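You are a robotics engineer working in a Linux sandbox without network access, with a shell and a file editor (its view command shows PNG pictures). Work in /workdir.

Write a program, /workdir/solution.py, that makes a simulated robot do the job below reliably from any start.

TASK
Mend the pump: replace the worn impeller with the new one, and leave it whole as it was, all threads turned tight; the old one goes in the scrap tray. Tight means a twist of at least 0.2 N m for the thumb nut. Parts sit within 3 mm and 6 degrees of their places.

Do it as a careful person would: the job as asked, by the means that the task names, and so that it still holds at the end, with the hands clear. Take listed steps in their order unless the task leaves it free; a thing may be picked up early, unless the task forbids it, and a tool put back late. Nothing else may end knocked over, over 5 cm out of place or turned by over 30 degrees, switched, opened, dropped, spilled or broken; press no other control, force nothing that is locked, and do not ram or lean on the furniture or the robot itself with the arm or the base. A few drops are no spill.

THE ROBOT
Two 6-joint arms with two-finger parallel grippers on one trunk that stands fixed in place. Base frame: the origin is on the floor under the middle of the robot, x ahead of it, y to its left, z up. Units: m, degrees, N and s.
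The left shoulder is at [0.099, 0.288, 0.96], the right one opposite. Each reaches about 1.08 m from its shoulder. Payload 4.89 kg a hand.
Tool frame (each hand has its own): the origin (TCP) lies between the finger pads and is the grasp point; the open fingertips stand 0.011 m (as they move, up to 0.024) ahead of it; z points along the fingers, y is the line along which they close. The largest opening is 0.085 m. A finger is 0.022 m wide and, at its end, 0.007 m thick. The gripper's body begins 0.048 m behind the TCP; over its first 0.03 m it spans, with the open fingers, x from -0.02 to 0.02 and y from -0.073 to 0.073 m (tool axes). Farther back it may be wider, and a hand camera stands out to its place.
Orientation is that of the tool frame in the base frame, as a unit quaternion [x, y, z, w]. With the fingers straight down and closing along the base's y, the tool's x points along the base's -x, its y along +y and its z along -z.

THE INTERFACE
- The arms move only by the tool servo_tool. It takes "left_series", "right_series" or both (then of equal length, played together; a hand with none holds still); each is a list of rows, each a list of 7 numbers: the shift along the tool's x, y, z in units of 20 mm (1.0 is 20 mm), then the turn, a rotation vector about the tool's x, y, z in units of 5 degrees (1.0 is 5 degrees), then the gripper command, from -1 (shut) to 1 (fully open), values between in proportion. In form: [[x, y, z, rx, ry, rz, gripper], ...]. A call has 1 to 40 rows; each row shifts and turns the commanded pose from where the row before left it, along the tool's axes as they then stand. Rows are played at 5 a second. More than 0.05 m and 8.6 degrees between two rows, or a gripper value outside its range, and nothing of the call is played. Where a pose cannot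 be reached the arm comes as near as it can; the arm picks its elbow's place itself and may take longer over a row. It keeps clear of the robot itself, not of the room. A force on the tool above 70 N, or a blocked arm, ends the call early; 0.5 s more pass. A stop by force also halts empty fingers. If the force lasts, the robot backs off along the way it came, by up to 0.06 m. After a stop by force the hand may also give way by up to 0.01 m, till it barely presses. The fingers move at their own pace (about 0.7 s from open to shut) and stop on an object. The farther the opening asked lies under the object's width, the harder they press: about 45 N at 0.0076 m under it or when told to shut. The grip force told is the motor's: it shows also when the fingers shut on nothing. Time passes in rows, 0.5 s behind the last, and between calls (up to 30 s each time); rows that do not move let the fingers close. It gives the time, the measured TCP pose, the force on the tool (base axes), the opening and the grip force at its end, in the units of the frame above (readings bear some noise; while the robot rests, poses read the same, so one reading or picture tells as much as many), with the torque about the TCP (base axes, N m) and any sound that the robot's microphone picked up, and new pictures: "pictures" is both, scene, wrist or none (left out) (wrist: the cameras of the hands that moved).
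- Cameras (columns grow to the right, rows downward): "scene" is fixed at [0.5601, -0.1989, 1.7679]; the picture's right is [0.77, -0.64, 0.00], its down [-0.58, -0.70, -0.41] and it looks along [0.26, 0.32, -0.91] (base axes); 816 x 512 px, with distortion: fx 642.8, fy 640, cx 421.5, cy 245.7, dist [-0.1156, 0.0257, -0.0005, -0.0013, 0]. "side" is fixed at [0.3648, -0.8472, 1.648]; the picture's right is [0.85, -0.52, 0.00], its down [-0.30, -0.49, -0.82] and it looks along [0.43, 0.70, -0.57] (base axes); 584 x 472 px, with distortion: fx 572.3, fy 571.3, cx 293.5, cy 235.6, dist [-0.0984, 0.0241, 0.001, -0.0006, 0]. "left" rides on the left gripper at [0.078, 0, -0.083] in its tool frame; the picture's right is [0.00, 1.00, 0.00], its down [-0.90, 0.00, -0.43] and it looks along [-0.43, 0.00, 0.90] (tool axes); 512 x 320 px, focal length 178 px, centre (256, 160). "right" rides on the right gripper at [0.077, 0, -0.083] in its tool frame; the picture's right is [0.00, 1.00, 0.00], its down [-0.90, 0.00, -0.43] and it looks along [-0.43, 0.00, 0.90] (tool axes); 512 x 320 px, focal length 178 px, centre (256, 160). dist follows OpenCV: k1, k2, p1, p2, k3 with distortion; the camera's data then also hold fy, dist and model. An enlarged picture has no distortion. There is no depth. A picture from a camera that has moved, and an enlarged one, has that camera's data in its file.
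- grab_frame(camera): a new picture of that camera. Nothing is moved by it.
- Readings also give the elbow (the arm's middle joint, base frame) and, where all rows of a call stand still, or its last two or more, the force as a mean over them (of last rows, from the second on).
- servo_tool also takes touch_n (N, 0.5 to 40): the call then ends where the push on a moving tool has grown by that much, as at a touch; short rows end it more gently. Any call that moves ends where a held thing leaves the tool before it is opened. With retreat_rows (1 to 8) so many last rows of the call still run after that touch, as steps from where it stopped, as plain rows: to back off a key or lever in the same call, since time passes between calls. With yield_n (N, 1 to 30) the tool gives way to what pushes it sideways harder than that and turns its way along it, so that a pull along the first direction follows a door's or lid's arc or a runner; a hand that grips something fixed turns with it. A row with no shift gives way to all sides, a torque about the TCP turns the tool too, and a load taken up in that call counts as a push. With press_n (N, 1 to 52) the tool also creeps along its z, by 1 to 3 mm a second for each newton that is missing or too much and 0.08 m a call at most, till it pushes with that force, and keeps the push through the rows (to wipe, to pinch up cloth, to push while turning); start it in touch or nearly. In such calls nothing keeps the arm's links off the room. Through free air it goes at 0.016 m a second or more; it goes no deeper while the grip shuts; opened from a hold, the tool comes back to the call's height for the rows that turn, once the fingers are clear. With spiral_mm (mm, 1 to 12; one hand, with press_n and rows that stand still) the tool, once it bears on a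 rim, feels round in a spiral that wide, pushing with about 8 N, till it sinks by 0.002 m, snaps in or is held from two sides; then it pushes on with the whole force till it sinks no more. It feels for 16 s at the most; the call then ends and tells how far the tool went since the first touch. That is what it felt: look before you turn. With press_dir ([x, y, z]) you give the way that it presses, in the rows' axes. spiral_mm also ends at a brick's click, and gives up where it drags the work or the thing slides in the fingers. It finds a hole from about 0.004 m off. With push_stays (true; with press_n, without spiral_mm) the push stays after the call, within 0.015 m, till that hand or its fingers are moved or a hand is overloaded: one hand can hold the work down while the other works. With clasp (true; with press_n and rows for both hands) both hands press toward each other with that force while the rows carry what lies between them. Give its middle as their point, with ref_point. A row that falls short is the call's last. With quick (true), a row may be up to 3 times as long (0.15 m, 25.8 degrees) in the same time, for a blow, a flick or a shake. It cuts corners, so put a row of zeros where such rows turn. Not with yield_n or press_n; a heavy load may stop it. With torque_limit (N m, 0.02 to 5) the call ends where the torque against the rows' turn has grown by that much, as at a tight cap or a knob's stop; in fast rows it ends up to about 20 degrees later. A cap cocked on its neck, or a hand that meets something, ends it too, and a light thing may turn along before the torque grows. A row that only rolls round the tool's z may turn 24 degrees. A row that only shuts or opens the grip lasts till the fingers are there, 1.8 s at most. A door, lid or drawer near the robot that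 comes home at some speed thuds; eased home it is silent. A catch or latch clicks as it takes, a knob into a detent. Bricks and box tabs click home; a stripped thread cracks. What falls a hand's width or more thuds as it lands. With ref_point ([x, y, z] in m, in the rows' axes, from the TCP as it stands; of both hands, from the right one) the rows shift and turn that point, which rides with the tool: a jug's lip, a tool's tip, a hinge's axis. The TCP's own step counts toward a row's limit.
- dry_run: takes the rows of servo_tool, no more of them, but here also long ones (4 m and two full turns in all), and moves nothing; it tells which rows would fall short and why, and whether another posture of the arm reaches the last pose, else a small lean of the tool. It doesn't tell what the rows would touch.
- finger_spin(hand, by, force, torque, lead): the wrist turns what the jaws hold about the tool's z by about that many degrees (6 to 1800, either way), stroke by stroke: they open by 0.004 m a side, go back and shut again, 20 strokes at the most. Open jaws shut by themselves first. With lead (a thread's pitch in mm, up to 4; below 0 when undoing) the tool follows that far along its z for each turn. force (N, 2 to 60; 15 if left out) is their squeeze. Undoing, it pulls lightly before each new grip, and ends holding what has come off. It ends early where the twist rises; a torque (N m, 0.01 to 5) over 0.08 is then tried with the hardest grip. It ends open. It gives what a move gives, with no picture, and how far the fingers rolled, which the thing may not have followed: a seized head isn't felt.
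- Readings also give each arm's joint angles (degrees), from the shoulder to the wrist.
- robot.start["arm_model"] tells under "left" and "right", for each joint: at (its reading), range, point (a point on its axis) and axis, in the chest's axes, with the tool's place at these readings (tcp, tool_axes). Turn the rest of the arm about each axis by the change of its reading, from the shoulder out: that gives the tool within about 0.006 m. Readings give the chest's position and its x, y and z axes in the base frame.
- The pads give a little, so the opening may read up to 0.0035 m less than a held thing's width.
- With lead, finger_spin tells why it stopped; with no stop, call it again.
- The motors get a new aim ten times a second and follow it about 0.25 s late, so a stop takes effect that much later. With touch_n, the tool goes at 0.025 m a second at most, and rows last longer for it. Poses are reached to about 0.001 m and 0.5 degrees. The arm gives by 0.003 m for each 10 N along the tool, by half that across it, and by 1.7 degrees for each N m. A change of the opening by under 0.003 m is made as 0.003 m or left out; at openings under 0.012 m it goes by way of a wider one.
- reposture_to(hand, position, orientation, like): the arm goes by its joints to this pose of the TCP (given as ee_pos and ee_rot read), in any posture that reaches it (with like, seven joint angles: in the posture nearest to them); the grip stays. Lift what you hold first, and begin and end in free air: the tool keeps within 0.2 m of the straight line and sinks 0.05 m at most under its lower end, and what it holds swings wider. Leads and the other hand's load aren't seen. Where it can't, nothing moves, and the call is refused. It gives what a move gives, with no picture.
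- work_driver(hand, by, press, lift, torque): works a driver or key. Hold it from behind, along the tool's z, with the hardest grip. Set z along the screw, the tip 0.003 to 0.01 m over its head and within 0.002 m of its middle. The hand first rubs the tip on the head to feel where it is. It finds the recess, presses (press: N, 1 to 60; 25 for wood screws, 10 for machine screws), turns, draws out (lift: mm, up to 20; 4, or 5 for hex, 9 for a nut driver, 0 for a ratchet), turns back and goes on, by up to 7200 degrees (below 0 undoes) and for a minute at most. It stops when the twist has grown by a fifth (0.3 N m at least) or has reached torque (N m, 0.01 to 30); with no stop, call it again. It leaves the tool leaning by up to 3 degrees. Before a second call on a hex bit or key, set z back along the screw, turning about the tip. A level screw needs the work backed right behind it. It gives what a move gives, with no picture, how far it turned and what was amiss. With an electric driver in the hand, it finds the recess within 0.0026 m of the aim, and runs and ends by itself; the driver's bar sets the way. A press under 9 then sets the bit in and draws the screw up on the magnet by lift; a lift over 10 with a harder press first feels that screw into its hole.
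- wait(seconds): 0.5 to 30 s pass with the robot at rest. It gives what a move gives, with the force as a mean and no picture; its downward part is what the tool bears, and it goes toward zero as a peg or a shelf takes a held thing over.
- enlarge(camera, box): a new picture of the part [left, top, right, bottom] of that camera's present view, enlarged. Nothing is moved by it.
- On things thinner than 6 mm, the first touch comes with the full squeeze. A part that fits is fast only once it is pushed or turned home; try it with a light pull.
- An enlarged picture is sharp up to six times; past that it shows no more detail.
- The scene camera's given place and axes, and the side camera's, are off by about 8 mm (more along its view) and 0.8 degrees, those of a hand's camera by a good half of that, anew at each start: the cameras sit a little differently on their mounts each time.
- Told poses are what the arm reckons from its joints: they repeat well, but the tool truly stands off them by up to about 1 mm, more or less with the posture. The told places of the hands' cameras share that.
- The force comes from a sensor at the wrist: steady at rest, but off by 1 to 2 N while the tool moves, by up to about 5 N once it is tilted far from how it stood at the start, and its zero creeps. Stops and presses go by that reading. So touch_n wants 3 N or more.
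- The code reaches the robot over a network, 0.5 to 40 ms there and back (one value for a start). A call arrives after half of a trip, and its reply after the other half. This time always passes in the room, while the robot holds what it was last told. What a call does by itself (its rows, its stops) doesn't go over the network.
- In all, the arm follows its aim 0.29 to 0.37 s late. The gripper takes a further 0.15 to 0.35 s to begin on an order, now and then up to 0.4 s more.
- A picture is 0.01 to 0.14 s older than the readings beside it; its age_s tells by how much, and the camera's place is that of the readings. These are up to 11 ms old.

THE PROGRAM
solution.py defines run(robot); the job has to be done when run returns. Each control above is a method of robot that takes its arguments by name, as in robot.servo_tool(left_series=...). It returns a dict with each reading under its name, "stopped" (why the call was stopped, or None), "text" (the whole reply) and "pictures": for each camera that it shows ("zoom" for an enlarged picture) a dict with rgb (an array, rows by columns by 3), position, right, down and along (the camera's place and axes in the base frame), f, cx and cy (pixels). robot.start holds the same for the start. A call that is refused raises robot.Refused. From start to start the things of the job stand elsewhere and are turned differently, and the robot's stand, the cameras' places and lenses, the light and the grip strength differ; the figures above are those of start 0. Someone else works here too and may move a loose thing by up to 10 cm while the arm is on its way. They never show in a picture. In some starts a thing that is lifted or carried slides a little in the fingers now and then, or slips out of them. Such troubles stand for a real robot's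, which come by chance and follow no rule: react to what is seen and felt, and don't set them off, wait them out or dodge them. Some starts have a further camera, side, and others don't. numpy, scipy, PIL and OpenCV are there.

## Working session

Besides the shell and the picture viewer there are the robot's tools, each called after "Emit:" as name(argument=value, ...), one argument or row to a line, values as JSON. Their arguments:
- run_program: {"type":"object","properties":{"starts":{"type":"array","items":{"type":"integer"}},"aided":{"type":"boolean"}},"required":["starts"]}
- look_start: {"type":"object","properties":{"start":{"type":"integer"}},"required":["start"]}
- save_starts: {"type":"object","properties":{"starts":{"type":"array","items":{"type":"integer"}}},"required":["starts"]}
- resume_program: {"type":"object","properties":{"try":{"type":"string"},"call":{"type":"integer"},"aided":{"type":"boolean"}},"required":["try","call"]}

Start 0 reads:
time: 0.0
left_ee_pos: [0.5994, 0.438, 1.0585]
left_ee_rot: [0.0, 1.0, 0.0, 0.0]
left_wrist_force: [0.0, 0.0, 0.0]
left_ft_torque: [0.0, 0.0, 0.0]
left_finger_gap: 0.0851
left_grasp_force: 0.1
left_joint angles: [-16.3, 5.3, 0.0, 96.8, 102.2, 90.0, -16.3]
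left_elbow: [0.0999, 0.424, 1.3829]
right_ee_pos: [0.539, -0.1554, 1.0647]
right_ee_rot: [0.001, 1.0, 0.0, 0.001]
right_wrist_force: [0.0, 0.0, 0.0]
right_ft_torque: [0.0, 0.0, 0.0]
right_finger_gap: 0.0851
right_grasp_force: 0.0
right_joint angles: [14.7, 6.1, 0.0, 95.0, 101.3, 90.0, 14.8]
right_elbow: [0.102, -0.4019, 1.3831]
chest position: [0.0001, -0.0, 0.96]
chest axes: [[1.0, -0.0002, 0.0], [0.0002, 1.0, 0.0], [0.0, 0.0, 1.0]]
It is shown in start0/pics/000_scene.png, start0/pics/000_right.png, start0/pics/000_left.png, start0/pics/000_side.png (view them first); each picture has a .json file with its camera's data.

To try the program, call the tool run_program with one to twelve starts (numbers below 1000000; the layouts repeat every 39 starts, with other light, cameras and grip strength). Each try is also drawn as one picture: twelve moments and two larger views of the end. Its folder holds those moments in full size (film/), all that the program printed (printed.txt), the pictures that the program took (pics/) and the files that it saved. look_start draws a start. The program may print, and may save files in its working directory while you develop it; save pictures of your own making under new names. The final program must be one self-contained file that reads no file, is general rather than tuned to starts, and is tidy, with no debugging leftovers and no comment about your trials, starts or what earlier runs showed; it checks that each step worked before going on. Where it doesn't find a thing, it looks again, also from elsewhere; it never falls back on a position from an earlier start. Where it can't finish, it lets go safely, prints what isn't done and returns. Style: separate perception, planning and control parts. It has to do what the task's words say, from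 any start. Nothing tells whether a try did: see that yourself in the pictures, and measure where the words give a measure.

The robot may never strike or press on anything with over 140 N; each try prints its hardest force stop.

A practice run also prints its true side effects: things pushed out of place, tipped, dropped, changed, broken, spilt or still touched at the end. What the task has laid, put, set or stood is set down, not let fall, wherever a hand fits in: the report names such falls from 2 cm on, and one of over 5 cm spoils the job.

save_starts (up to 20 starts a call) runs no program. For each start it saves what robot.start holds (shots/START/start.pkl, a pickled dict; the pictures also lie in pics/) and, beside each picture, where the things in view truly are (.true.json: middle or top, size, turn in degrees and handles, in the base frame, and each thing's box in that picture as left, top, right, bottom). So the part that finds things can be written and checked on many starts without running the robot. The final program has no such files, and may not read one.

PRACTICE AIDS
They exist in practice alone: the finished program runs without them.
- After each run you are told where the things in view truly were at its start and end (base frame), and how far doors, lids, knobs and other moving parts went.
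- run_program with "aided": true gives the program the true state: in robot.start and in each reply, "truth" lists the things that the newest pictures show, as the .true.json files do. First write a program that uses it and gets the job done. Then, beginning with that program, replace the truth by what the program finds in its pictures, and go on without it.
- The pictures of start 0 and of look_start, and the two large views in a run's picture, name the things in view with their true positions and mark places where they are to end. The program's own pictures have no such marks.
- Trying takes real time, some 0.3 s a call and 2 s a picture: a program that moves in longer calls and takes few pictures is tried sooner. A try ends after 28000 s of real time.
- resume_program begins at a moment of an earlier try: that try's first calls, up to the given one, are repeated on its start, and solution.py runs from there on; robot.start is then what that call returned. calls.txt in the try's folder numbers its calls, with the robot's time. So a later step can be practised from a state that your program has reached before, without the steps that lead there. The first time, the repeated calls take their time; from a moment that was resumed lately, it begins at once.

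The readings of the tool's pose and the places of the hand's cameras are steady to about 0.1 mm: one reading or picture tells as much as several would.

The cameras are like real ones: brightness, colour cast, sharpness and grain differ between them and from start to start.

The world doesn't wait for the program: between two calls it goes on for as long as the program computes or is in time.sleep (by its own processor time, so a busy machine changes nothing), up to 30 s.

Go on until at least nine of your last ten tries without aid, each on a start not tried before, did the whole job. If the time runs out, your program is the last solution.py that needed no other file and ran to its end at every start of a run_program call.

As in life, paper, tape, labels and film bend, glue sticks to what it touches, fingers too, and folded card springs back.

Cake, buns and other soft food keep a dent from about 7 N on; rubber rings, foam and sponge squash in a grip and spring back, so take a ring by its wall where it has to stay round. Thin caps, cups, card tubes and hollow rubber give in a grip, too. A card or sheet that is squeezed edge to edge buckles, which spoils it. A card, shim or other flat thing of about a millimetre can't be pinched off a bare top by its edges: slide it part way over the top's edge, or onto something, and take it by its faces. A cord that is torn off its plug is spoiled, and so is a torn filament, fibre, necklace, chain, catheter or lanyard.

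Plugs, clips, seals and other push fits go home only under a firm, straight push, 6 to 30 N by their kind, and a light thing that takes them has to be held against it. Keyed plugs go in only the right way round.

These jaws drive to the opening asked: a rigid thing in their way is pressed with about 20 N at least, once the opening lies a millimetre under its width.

```bash
cd /workdir; ls -laR . | head -50; cat start0/pics/*.json; nproc; free -g; python3 -V; pip list 2>/dev/null
```

```text
.:
total 16
drwxr-xr-x  4 agent agent 4096 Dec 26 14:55 .
drwxr-xr-x 22 root  root  4096 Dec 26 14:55 ..
drwxr-xr-x  2 agent agent 4096 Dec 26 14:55 pics
drwxr-xr-x  3 agent agent 4096 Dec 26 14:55 start0

./pics:
total 8
drwxr-xr-x 2 agent agent 4096 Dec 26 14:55 .
drwxr-xr-x 4 agent agent 4096 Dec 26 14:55 ..

./start0:
total 12
drwxr-xr-x 3 agent agent 4096 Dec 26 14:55 .
drwxr-xr-x 4 agent agent 4096 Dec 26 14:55 ..
drwxr-xr-x 2 agent agent 4096 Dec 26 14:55 pics

./start0/pics:
total 1596
drwxr-xr-x 2 agent agent   4096 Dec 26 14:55 .
drwxr-xr-x 3 agent agent   4096 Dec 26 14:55 ..
-rw-r--r-- 1 agent agent    196 Jan  1  1970 000_left.json
-rw-r--r-- 1 agent agent 250638 Jan  1  1970 000_left.png
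-rw-r--r-- 1 agent agent    197 Jan  1  1970 000_right.json
-rw-r--r-- 1 agent agent 217405 Jan  1  1970 000_right.png
-rw-r--r-- 1 agent agent    278 Jan  1  1970 000_scene.json
-rw-r--r-- 1 agent agent 667845 Jan  1  1970 000_scene.png
-rw-r--r-- 1 agent agent    275 Jan  1  1970 000_side.json
-rw-r--r-- 1 agent agent 458771 Jan  1  1970 000_side.png
{"position": [0.5204, 0.4382, 1.1396], "right": [0.0015, 1.0, -0.0012], "down": [0.9022, -0.0008, 0.4315], "along": [0.4315, -0.0017, -0.9022], "f": 177.5, "cx": 256.0, "cy": 160.0, "age_s": 0.08}{"position": [0.4621, -0.1562, 1.148], "right": [0.0025, 1.0, -0.0007], "down": [0.9016, -0.0019, 0.4327], "along": [0.4327, -0.0017, -0.9016], "f": 177.5, "cx": 256.0, "cy": 160.0, "age_s": 0.101}{"position": [0.5601, -0.1989, 1.7679], "right": [0.7717, -0.636, 0.0], "down": [-0.5799, -0.7035, -0.4109], "along": [0.2613, 0.3171, -0.9117], "f": 642.8, "cx": 421.5, "cy": 245.7, "fy": 640.0, "dist": [-0.1156, 0.0257, -0.0005, -0.0013, 0], "model": "radial", "age_s": 0.081}{"position": [0.3648, -0.8472, 1.648], "right": [0.8512, -0.5248, 0.0], "down": [-0.2994, -0.4856, -0.8213], "along": [0.431, 0.6991, -0.5705], "f": 572.3, "cx": 293.5, "cy": 235.6, "fy": 571.3, "dist": [-0.0984, 0.0241, 0.001, -0.0006, 0], "model": "radial", "age_s": 0.085}2
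               total        used        free      shared  buff/cache   available
Mem:               3           0           3           0           0           3
Swap:              0           0           0
Python 3.13.15
```

View /workdir/start0/pics/000_scene.png

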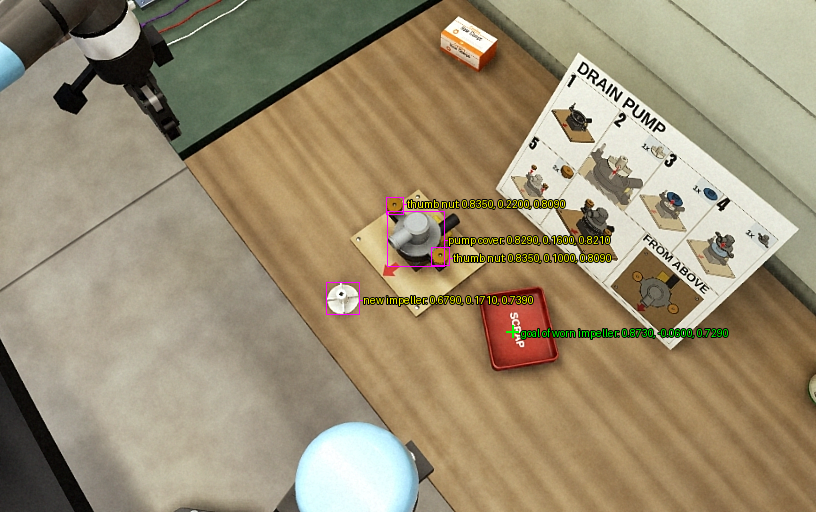

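View /workdir/start0/pics/000_right.png

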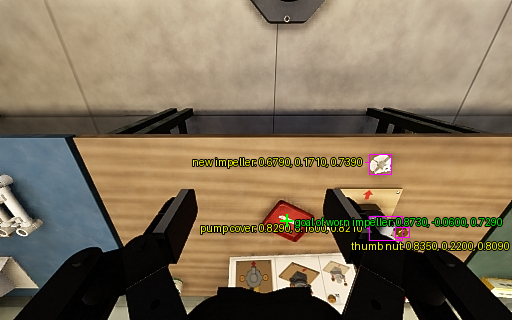

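View /workdir/start0/pics/000_left.png

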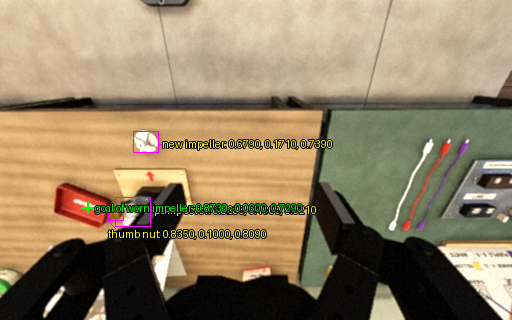

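View /workdir/start0/pics/000_side.png

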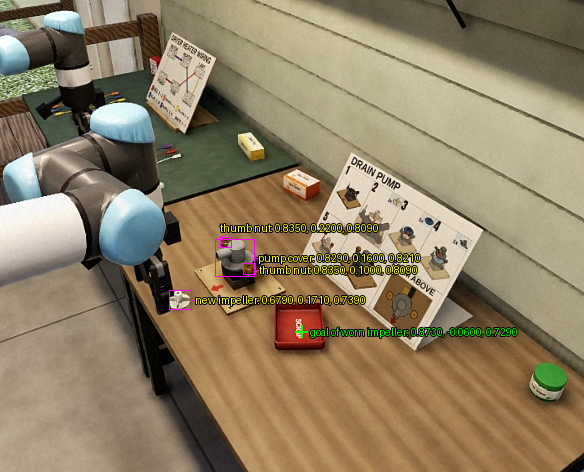

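Emit:
save_starts(
  starts=[0,1,2,3,4,5,6,7,8,9,10,11,12,13,14,15,16,17,18,19],
)

```text
shots/0: start.pkl, pics/000_scene.true.json, pics/000_right.true.json, pics/000_left.true.json, pics/000_side.true.json
shots/1: start.pkl, pics/000_scene.true.json, pics/000_right.true.json, pics/000_left.true.json, pics/000_side.true.json
shots/2: start.pkl, pics/000_scene.true.json, pics/000_right.true.json, pics/000_left.true.json, pics/000_side.true.json
shots/3: start.pkl, pics/000_scene.true.json, pics/000_right.true.json, pics/000_left.true.json, pics/000_side.true.json
shots/4: start.pkl, pics/000_scene.true.json, pics/000_right.true.json, pics/000_left.true.json, pics/000_side.true.json
shots/5: start.pkl, pics/000_scene.true.json, pics/000_right.true.json, pics/000_left.true.json, pics/000_side.true.json
shots/6: start.pkl, pics/000_scene.true.json, pics/000_right.true.json, pics/000_left.true.json, pics/000_side.true.json
shots/7: start.pkl, pics/000_scene.true.json, pics/000_right.true.json, pics/000_left.true.json, pics/000_side.true.json
shots/8: start.pkl, pics/000_scene.true.json, pics/000_right.true.json, pics/000_left.true.json, pics/000_side.true.json
shots/9: start.pkl, pics/000_scene.true.json, pics/000_right.true.json, pics/000_left.true.json, pics/000_side.true.json
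shots/10: start.pkl, pics/000_scene.true.json, pics/000_right.true.json, pics/000_left.true.json, pics/000_side.true.json
shots/11: start.pkl, pics/000_scene.true.json, pics/000_right.true.json, pics/000_left.true.json, pics/000_side.true.json
shots/12: start.pkl, pics/000_scene.true.json, pics/000_right.true.json, pics/000_left.true.json, pics/000_side.true.json
shots/13: start.pkl, pics/000_scene.true.json, pics/000_right.true.json, pics/000_left.true.json, pics/000_side.true.json
shots/14: start.pkl, pics/000_scene.true.json, pics/000_right.true.json, pics/000_left.true.json, pics/000_side.true.json
shots/15: start.pkl, pics/000_scene.true.json, pics/000_right.true.json, pics/000_left.true.json, pics/000_side.true.json
shots/16: start.pkl, pics/000_scene.true.json, pics/000_right.true.json, pics/000_left.true.json, pics/000_side.true.json
shots/17: start.pkl, pics/000_scene.true.json, pics/000_right.true.json, pics/000_left.true.json, pics/000_side.true.json
shots/18: start.pkl, pics/000_scene.true.json, pics/000_right.true.json, pics/000_left.true.json, pics/000_side.true.json
shots/19: start.pkl, pics/000_scene.true.json, pics/000_right.true.json, pics/000_left.true.json, pics/000_side.true.json
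```

```bash
cd /workdir; cat > solution.py <<'EOF'
import numpy as np
from PIL import Image
def run(robot):
    print({k:(v if k!='pictures' else list(v)) for k,v in robot.start.items()})
    print([m for m in dir(robot) if not m.startswith('_')])
    for i,box in enumerate([[490,45,800,350],[540,60,680,200],[620,130,760,270],[500,140,640,280],[590,220,730,360],[340,180,490,320],[315,270,375,330]]):
        r=robot.enlarge(camera='scene',box=box)
        print(r['text'])
        print({k:(v if k!='rgb' else v.shape) for k,v in r['pictures']['zoom'].items()})
    for box in [[300,140,490,360],[190,220,290,320]]:
        r=robot.enlarge(camera='side',box=box)
EOF
```

```text
(no output)
```

Emit:
run_program(
  starts=[0],
  aided=true,
)

```text
start 0: the program ran to its end; ended at 0 s after 9 calls; force stops 0; side effects: none; picture: runs/002_start0/film.png
truly, at the start (base frame, m): new impeller middle [0.679, 0.171, 0.739], turned 104.0 degrees; pump cover middle [0.829, 0.16, 0.821], turned -90.0 degrees; thumb nut middle [0.835, 0.22, 0.809], turned -90.0 degrees; thumb nut middle [0.835, 0.1, 0.809], turned -90.0 degrees; scrap tray top [0.873, -0.06, 0.729], turned -121.0 degrees
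truly, at the end (base frame, m): new impeller middle [0.679, 0.171, 0.739], turned 104.0 degrees; inlet plate middle [0.835, 0.16, 0.799], turned -90.0 degrees; pump cover middle [0.829, 0.16, 0.821], turned -90.0 degrees; thumb nut middle [0.835, 0.22, 0.809], turned -90.0 degrees; thumb nut middle [0.835, 0.1, 0.809], turned -90.0 degrees; scrap tray top [0.873, -0.06, 0.729], turned -121.0 degrees
1.0], [-0.2544, 0.9671, 0.0], [0.0, 0.0, 0.0], [-0.2544, 0.9671, 0.0], [0.2544, -0.9671, 0.0], [-0.9671, -0.2544, -0.0017], [0.0017, 0.0006, -1.0]], 'slides': [False, False, False, False, False, False, False], 'tcp': [0.5389, -0.1554, 0.1049], 'tool_axes': [[-1.0, 0.0011, -0.0017], [0.0011, 1.0, 0.0006], [0.0017, 0.0006, -1.0]]}}}
['Refused', 'start']
1.58 times; it has an f, cx and cy of its own
{'position': array([ 0.5601, -0.1989,  1.7679]), 'right': array([ 0.7717, -0.636 ,  0.    ]), 'down': array([-0.5799, -0.7035, -0.4109]), 'along': array([ 0.2613,  0.3171, -0.9117]), 'f': 1017.1, 'cx': 87.3, 'cy': 336.2, 'age_s': 0.074, 'rgb': (510, 816, 3)}
3.50 times; it has an f, cx and cy of its own
{'position': array([ 0.5601, -0.1989,  1.7679]), 'right': array([ 0.7717, -0.636 ,  0.    ]), 'down': array([-0.5799, -0.7035, -0.4109]), 'along': array([ 0.2613,  0.3171, -0.9117]), 'f': 2247.5, 'cx': -266.4, 'cy': 671.2, 'age_s': 0.071, 'rgb': (510, 816, 3)}
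3.49 times; it has an f, cx and cy of its own
{'position': array([ 0.5601, -0.1989,  1.7679]), 'right': array([ 0.7717, -0.636 ,  0.    ]), 'down': array([-0.5799, -0.7035, -0.4109]), 'along': array([ 0.2613,  0.3171, -0.9117]), 'f': 2246.1, 'cx': -557.9, 'cy': 421.3, 'age_s': 0.068, 'rgb': (510, 816, 3)}
3.57 times; it has an f, cx and cy of its own
{'position': array([ 0.5601, -0.1989,  1.7679]), 'right': array([ 0.7717, -0.636 ,  0.    ]), 'down': array([-0.5799, -0.7035, -0.4109]), 'along': array([ 0.2613,  0.3171, -0.9117]), 'f': 2292.7, 'cx': -129.2, 'cy': 385.1, 'age_s': 0.098, 'rgb': (510, 816, 3)}
3.51 times; it has an f, cx and cy of its own
{'position': array([ 0.5601, -0.1989,  1.7679]), 'right': array([ 0.7717, -0.636 ,  0.    ]), 'down': array([-0.5799, -0.7035, -0.4109]), 'along': array([ 0.2613,  0.3171, -0.9117]), 'f': 2258.7, 'cx': -451.1, 'cy': 92.8, 'age_s': 0.094, 'rgb': (510, 816, 3)}
3.61 times; it has an f, cx and cy of its own
{'position': array([ 0.5601, -0.1989,  1.7679]), 'right': array([ 0.7717, -0.636 ,  0.    ]), 'down': array([-0.5799, -0.7035, -0.4109]), 'along': array([ 0.2613,  0.3171, -0.9117]), 'f': 2323.4, 'cx': 431.5, 'cy': 239.1, 'age_s': 0.068, 'rgb': (510, 816, 3)}
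8.41 times; it has an f, cx and cy of its own
{'position': array([ 0.5601, -0.1989,  1.7679]), 'right': array([ 0.7717, -0.636 ,  0.    ]), 'down': array([-0.5799, -0.7035, -0.4109]), 'along': array([ 0.2613,  0.3171, -0.9117]), 'f': 5408.6, 'cx': 1053.7, 'cy': -205.9, 'age_s': 0.098, 'rgb': (510, 816, 3)}
```

```bash
cd /workdir; ls -R runs | head -60; cat runs/002_start0/printed.txt | head -c 6000; cat runs/002_start0/calls.txt; cat shots/0/pics/000_scene.true.json
```

```text
runs:
002_start0

runs/002_start0:
calls.txt
film
film.png
pics
printed.txt
solution.py

runs/002_start0/film:
00_0s.png
01_0s.png
02_0s.png
03_0s.png
04_0s.png
05_0s.png
06_0s.png
07_0s.png
08_0s.png
09_0s.png
10_0s.png
11_0s.png

runs/002_start0/pics:
000_left.json
000_left.png
000_right.json
000_right.png
000_scene.json
000_scene.png
000_side.json
000_side.png
001_zoom.json
001_zoom.png
002_zoom.json
002_zoom.png
003_zoom.json
003_zoom.png
004_zoom.json
004_zoom.png
005_zoom.json
005_zoom.png
006_zoom.json
006_zoom.png
007_zoom.json
007_zoom.png
008_zoom.json
008_zoom.png
009_zoom.json
009_zoom.png
{'stopped': None, 'text': 'time: 0.0\nleft_ee_pos: [0.5994, 0.438, 1.0585]\nleft_ee_rot: [0.0, 1.0, 0.0, 0.0]\nleft_wrist_force: [0.0, 0.0, 0.0]\nleft_ft_torque: [0.0, 0.0, 0.0]\nleft_finger_gap: 0.0851\nleft_grasp_force: 0.1\nleft_joint angles: [-16.3, 5.3, 0.0, 96.8, 102.2, 90.0, -16.3]\nleft_elbow: [0.0999, 0.424, 1.3829]\nright_ee_pos: [0.539, -0.1554, 1.0647]\nright_ee_rot: [0.001, 1.0, 0.0, 0.001]\nright_wrist_force: [0.0, 0.0, 0.0]\nright_ft_torque: [0.0, 0.0, 0.0]\nright_finger_gap: 0.0851\nright_grasp_force: 0.0\nright_joint angles: [14.7, 6.1, 0.0, 95.0, 101.3, 90.0, 14.8]\nright_elbow: [0.102, -0.4019, 1.3831]\nchest position: [0.0001, -0.0, 0.96]\nchest axes: [[1.0, -0.0002, 0.0], [0.0002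, 1.0, 0.0], [0.0, 0.0, 1.0]]', 'time': 0.0, 'left_ee_pos': [0.5994, 0.438, 1.0585], 'left_ee_rot': [0.0, 1.0, 0.0, 0.0], 'left_wrist_force': [0.0, 0.0, 0.0], 'left_ft_torque': [0.0, 0.0, 0.0], 'left_finger_gap': 0.0851, 'left_grasp_force': 0.1, 'left_joint angles': [-16.3, 5.3, 0.0, 96.8, 102.2, 90.0, -16.3], 'left_elbow': [0.0999, 0.424, 1.3829], 'right_ee_pos': [0.539, -0.1554, 1.0647], 'right_ee_rot': [0.001, 1.0, 0.0, 0.001], 'right_wrist_force': [0.0, 0.0, 0.0], 'right_ft_torque': [0.0, 0.0, 0.0], 'right_finger_gap': 0.0851, 'right_grasp_force': 0.0, 'right_joint angles': [14.7, 6.1, 0.0, 95.0, 101.3, 90.0, 14.8], 'right_elbow': [0.102, -0.4019, 1.3831], 'chest position': [0.0001, -0.0, 0.96], 'chest axes': [[1.0, -0.0002, 0.0], [0.0002, 1.0, 0.0], [0.0, 0.0, 1.0]], 'truth': [{'name': 'new impeller', 'centre': [0.679, 0.171, 0.739], 'size': [0.052, 0.052, 0.028], 'yaw': 104.0, 'tilt': 0, 'foot_top_z': [0.725, 0.753]}, {'name': 'pump cover', 'centre': [0.829, 0.16, 0.821], 'size': [0.139, 0.091, 0.05], 'yaw': -90.0, 'tilt': 0, 'foot_top_z': [0.796, 0.846]}, {'name': 'thumb nut', 'centre': [0.835, 0.22, 0.809], 'size': [0.026, 0.026, 0.017], 'yaw': -90.0, 'tilt': 0, 'foot_top_z': [0.801, 0.818]}, {'name': 'thumb nut', 'centre': [0.835, 0.1, 0.809], 'size': [0.026, 0.026, 0.017], 'yaw': -90.0, 'tilt': 0, 'foot_top_z': [0.801, 0.818]}, {'name': 'scrap tray', 'top': [0.873, -0.06, 0.729], 'size': [0.116, 0.096], 'yaw': -121.0}], 'pictures': ['scene', 'right', 'left', 'side'], 'arm_model': {'left': {'at': [-16.29, 5.32, 0.0, 96.83, 102.17, 90.0, -16.3], 'range': [[-170.0, 170.0], [-95.0, 112.0], [0.0, 0.0], [2.0, 164.0], [-66.0, 273.0], [-170.0, 170.0], [-175.0, 175.0]], 'point': [[0.06, 0.42, 0.0], [0.0987, 0.2875, 0.0], [0.0987, 0.2875, 0.0], [0.0998, 0.4243, 0.4232],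 [0.4676, 0.5318, 0.3407], [0.5033, 0.4099, 0.3407], [0.5993, 0.438, 0.2407]], 'axis': [[0.0, 0.0, -1.0], [-0.2805, 0.9598, 0.0], [0.0, 0.0, 0.0], [-0.2805, 0.9598, 0.0], [0.2805, -0.9598, 0.0], [0.9598, 0.2805, 0.0003], [-0.0003, -0.0001, 1.0]], 'slides': [False, False, False, False, False, False, False], 'tcp': [0.5993, 0.438, 0.0986], 'tool_axes': [[-1.0, 0.0001, -0.0003], [0.0001, 1.0, 0.0001], [0.0003, 0.0001, -1.0]]}, 'right': {'at': [14.74, 6.14, 0.0, 95.02, 101.26, 89.99, 14.8], 'range': [[-170.0, 170.0], [-95.0, 112.0], [0.0, 0.0], [2.0, 164.0], [-66.0, 273.0], [-170.0, 170.0], [-175.0, 175.0]], 'point': [[0.06, -0.42, 0.0], [0.0249, -0.2865, 0.0], [0.0249, -0.2865, 0.0], [0.1022, -0.4017, 0.4226], [0.4741, -0.3038, 0.3467], [0.4418, -0.181, 0.3467], [0.5387, -0.1555, 0.2469]], 'axis': [[0.0, 0.0, 1.0], [-0.2544, 0.9671, 0.0], [0.0, 0.0, 0.0], [-0.2544, 0.9671, 0.0], [0.2544, -0.9671, 0.0], [-0.9671, -0.2544, -0.0017], [0.0017, 0.0006, -1.0]], 'slides': [False, False, False, False, False, False, False], 'tcp': [0.5389, -0.1554, 0.1049], 'tool_axes': [[-1.0, 0.0011, -0.0017], [0.0011, 1.0, 0.0006], [0.0017, 0.0006, -1.0]]}}}
['Refused', 'start']
1.58 times; it has an f, cx and cy of its own
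{'position': array([ 0.5601, -0.1989,  1.7679]), 'right': array([ 0.7717, -0.636 ,  0.    ]), 'down': array([-0.5799, -0.7035, -0.4109]), 'along': array([ 0.2613,  0.3171, -0.9117]), 'f': 1017.1, 'cx': 87.3, 'cy': 336.2, 'age_s': 0.074, 'rgb': (510, 816, 3)}
3.50 times; it has an f, cx and cy of its own
{'position': array([ 0.5601, -0.1989,  1.7679]), 'right': array([ 0.7717, -0.636 ,  0.    ]), 'down': array([-0.5799, -0.7035, -0.4109]), 'along': array([ 0.2613,  0.3171, -0.9117]), 'f': 2247.5, 'cx': -266.4, 'cy': 671.2, 'age_s': 0.071, 'rgb': (510, 816, 3)}
3.49 times; it has an f, cx and cy of its own
{'position': array([ 0.5601, -0.1989,  1.7679]), 'right': array([ 0.7717, -0.636 ,  0.    ]), 'down': array([-0.5799, -0.7035, -0.4109]), 'along': array([ 0.2613,  0.3171, -0.9117]), 'f': 2246.1, 'cx': -557.9, 'cy': 421.3, 'age_s': 0.068, 'rgb': (510, 816, 3)}
3.57 times; it has an f, cx and cy of its own
{'position': array([ 0.5601, -0.1989,  1.7679]), 'right': array([ 0.7717, -0.636 ,  0.    ]), 'down': array([-0.5799, -0.7035, -0.4109]), 'along': array([ 0.2613,  0.3171, -0.9117]), 'f': 2292.7, 'cx': -129.2, 'cy': 385.1, 'age_s': 0.098, 'rgb': (510, 816, 3)}
3.51 times; it has an f, cx and cy of its own
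{'position': array([ 0.5601, -0.1989,  1.7679]), 'right': array([ 0.7717, -0.636 ,  0.    ]), 'down': array([-0.5799, -0.7035, -0.4109]), 'along': array([ 0.2613,  0.3171, -0.9117]), 'f': 2258.7, 'cx': -451.1, 'cy': 92.8, 'age_s': 0.094, 'rgb': (510, 816, 3)}
3.61 times; it has an f, cx and cy of its own
{'position': array([ 0.5601, -0.1989,  1.7679]), 'right': array([ 0.7717, -0.636 ,  0.    ]), 'down': array([-0.5799, -0.7035, -0.4109]), 'along': array([ 0.2613,  0.3171, -0.9117]), 'f': 2323.4, 'cx': 431.5, 'cy': 239.1, 'age_s': 0.068, 'rgb': (510, 816, 3)}
8.41 times; it has an f, cx and cy of its own
{'position': array([ 0.5601, -0.1989,  1.7679]), 'right': array([ 0.7717, -0.636 ,  0.    ]), 'down': array([-0.5799, -0.7035, -0.4109]), 'along': array([ 0.2613,  0.3171, -0.9117]), 'f': 5408.6, 'cx': 1053.7, 'cy': -205.9, 'age_s': 0.098, 'rgb': (510, 816, 3)}
1 0.1 s enlarge
2 0.1 s enlarge
3 0.1 s enlarge
4 0.1 s enlarge
5 0.2 s enlarge
6 0.2 s enlarge
7 0.2 s enlarge
8 0.3 s enlarge
9 0.3 s enlarge
{"time_s": 0.0, "things": [{"name": "new impeller", "centre": [0.679, 0.171, 0.739], "size": [0.052, 0.052, 0.028], "yaw": 104.0, "tilt": 0, "foot_top_z": [0.725, 0.753], "box": [326, 282, 359, 314]}, {"name": "pump cover", "centre": [0.829, 0.16, 0.821], "size": [0.139, 0.091, 0.05], "yaw": -90.0, "tilt": 0, "foot_top_z": [0.796, 0.846], "box": [387, 211, 444, 266]}, {"name": "thumb nut", "centre": [0.835, 0.22, 0.809], "size": [0.026, 0.026, 0.017], "yaw": -90.0, "tilt": 0, "foot_top_z": [0.801, 0.818], "box": [386, 197, 403, 214]}, {"name": "thumb nut", "centre": [0.835, 0.1, 0.809], "size": [0.026, 0.026, 0.017], "yaw": -90.0, "tilt": 0, "foot_top_z": [0.801, 0.818], "box": [431, 247, 449, 265]}, {"name": "scrap tray", "top": [0.873, -0.06, 0.729], "size": [0.116, 0.096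], "yaw": -121.0}]}
```

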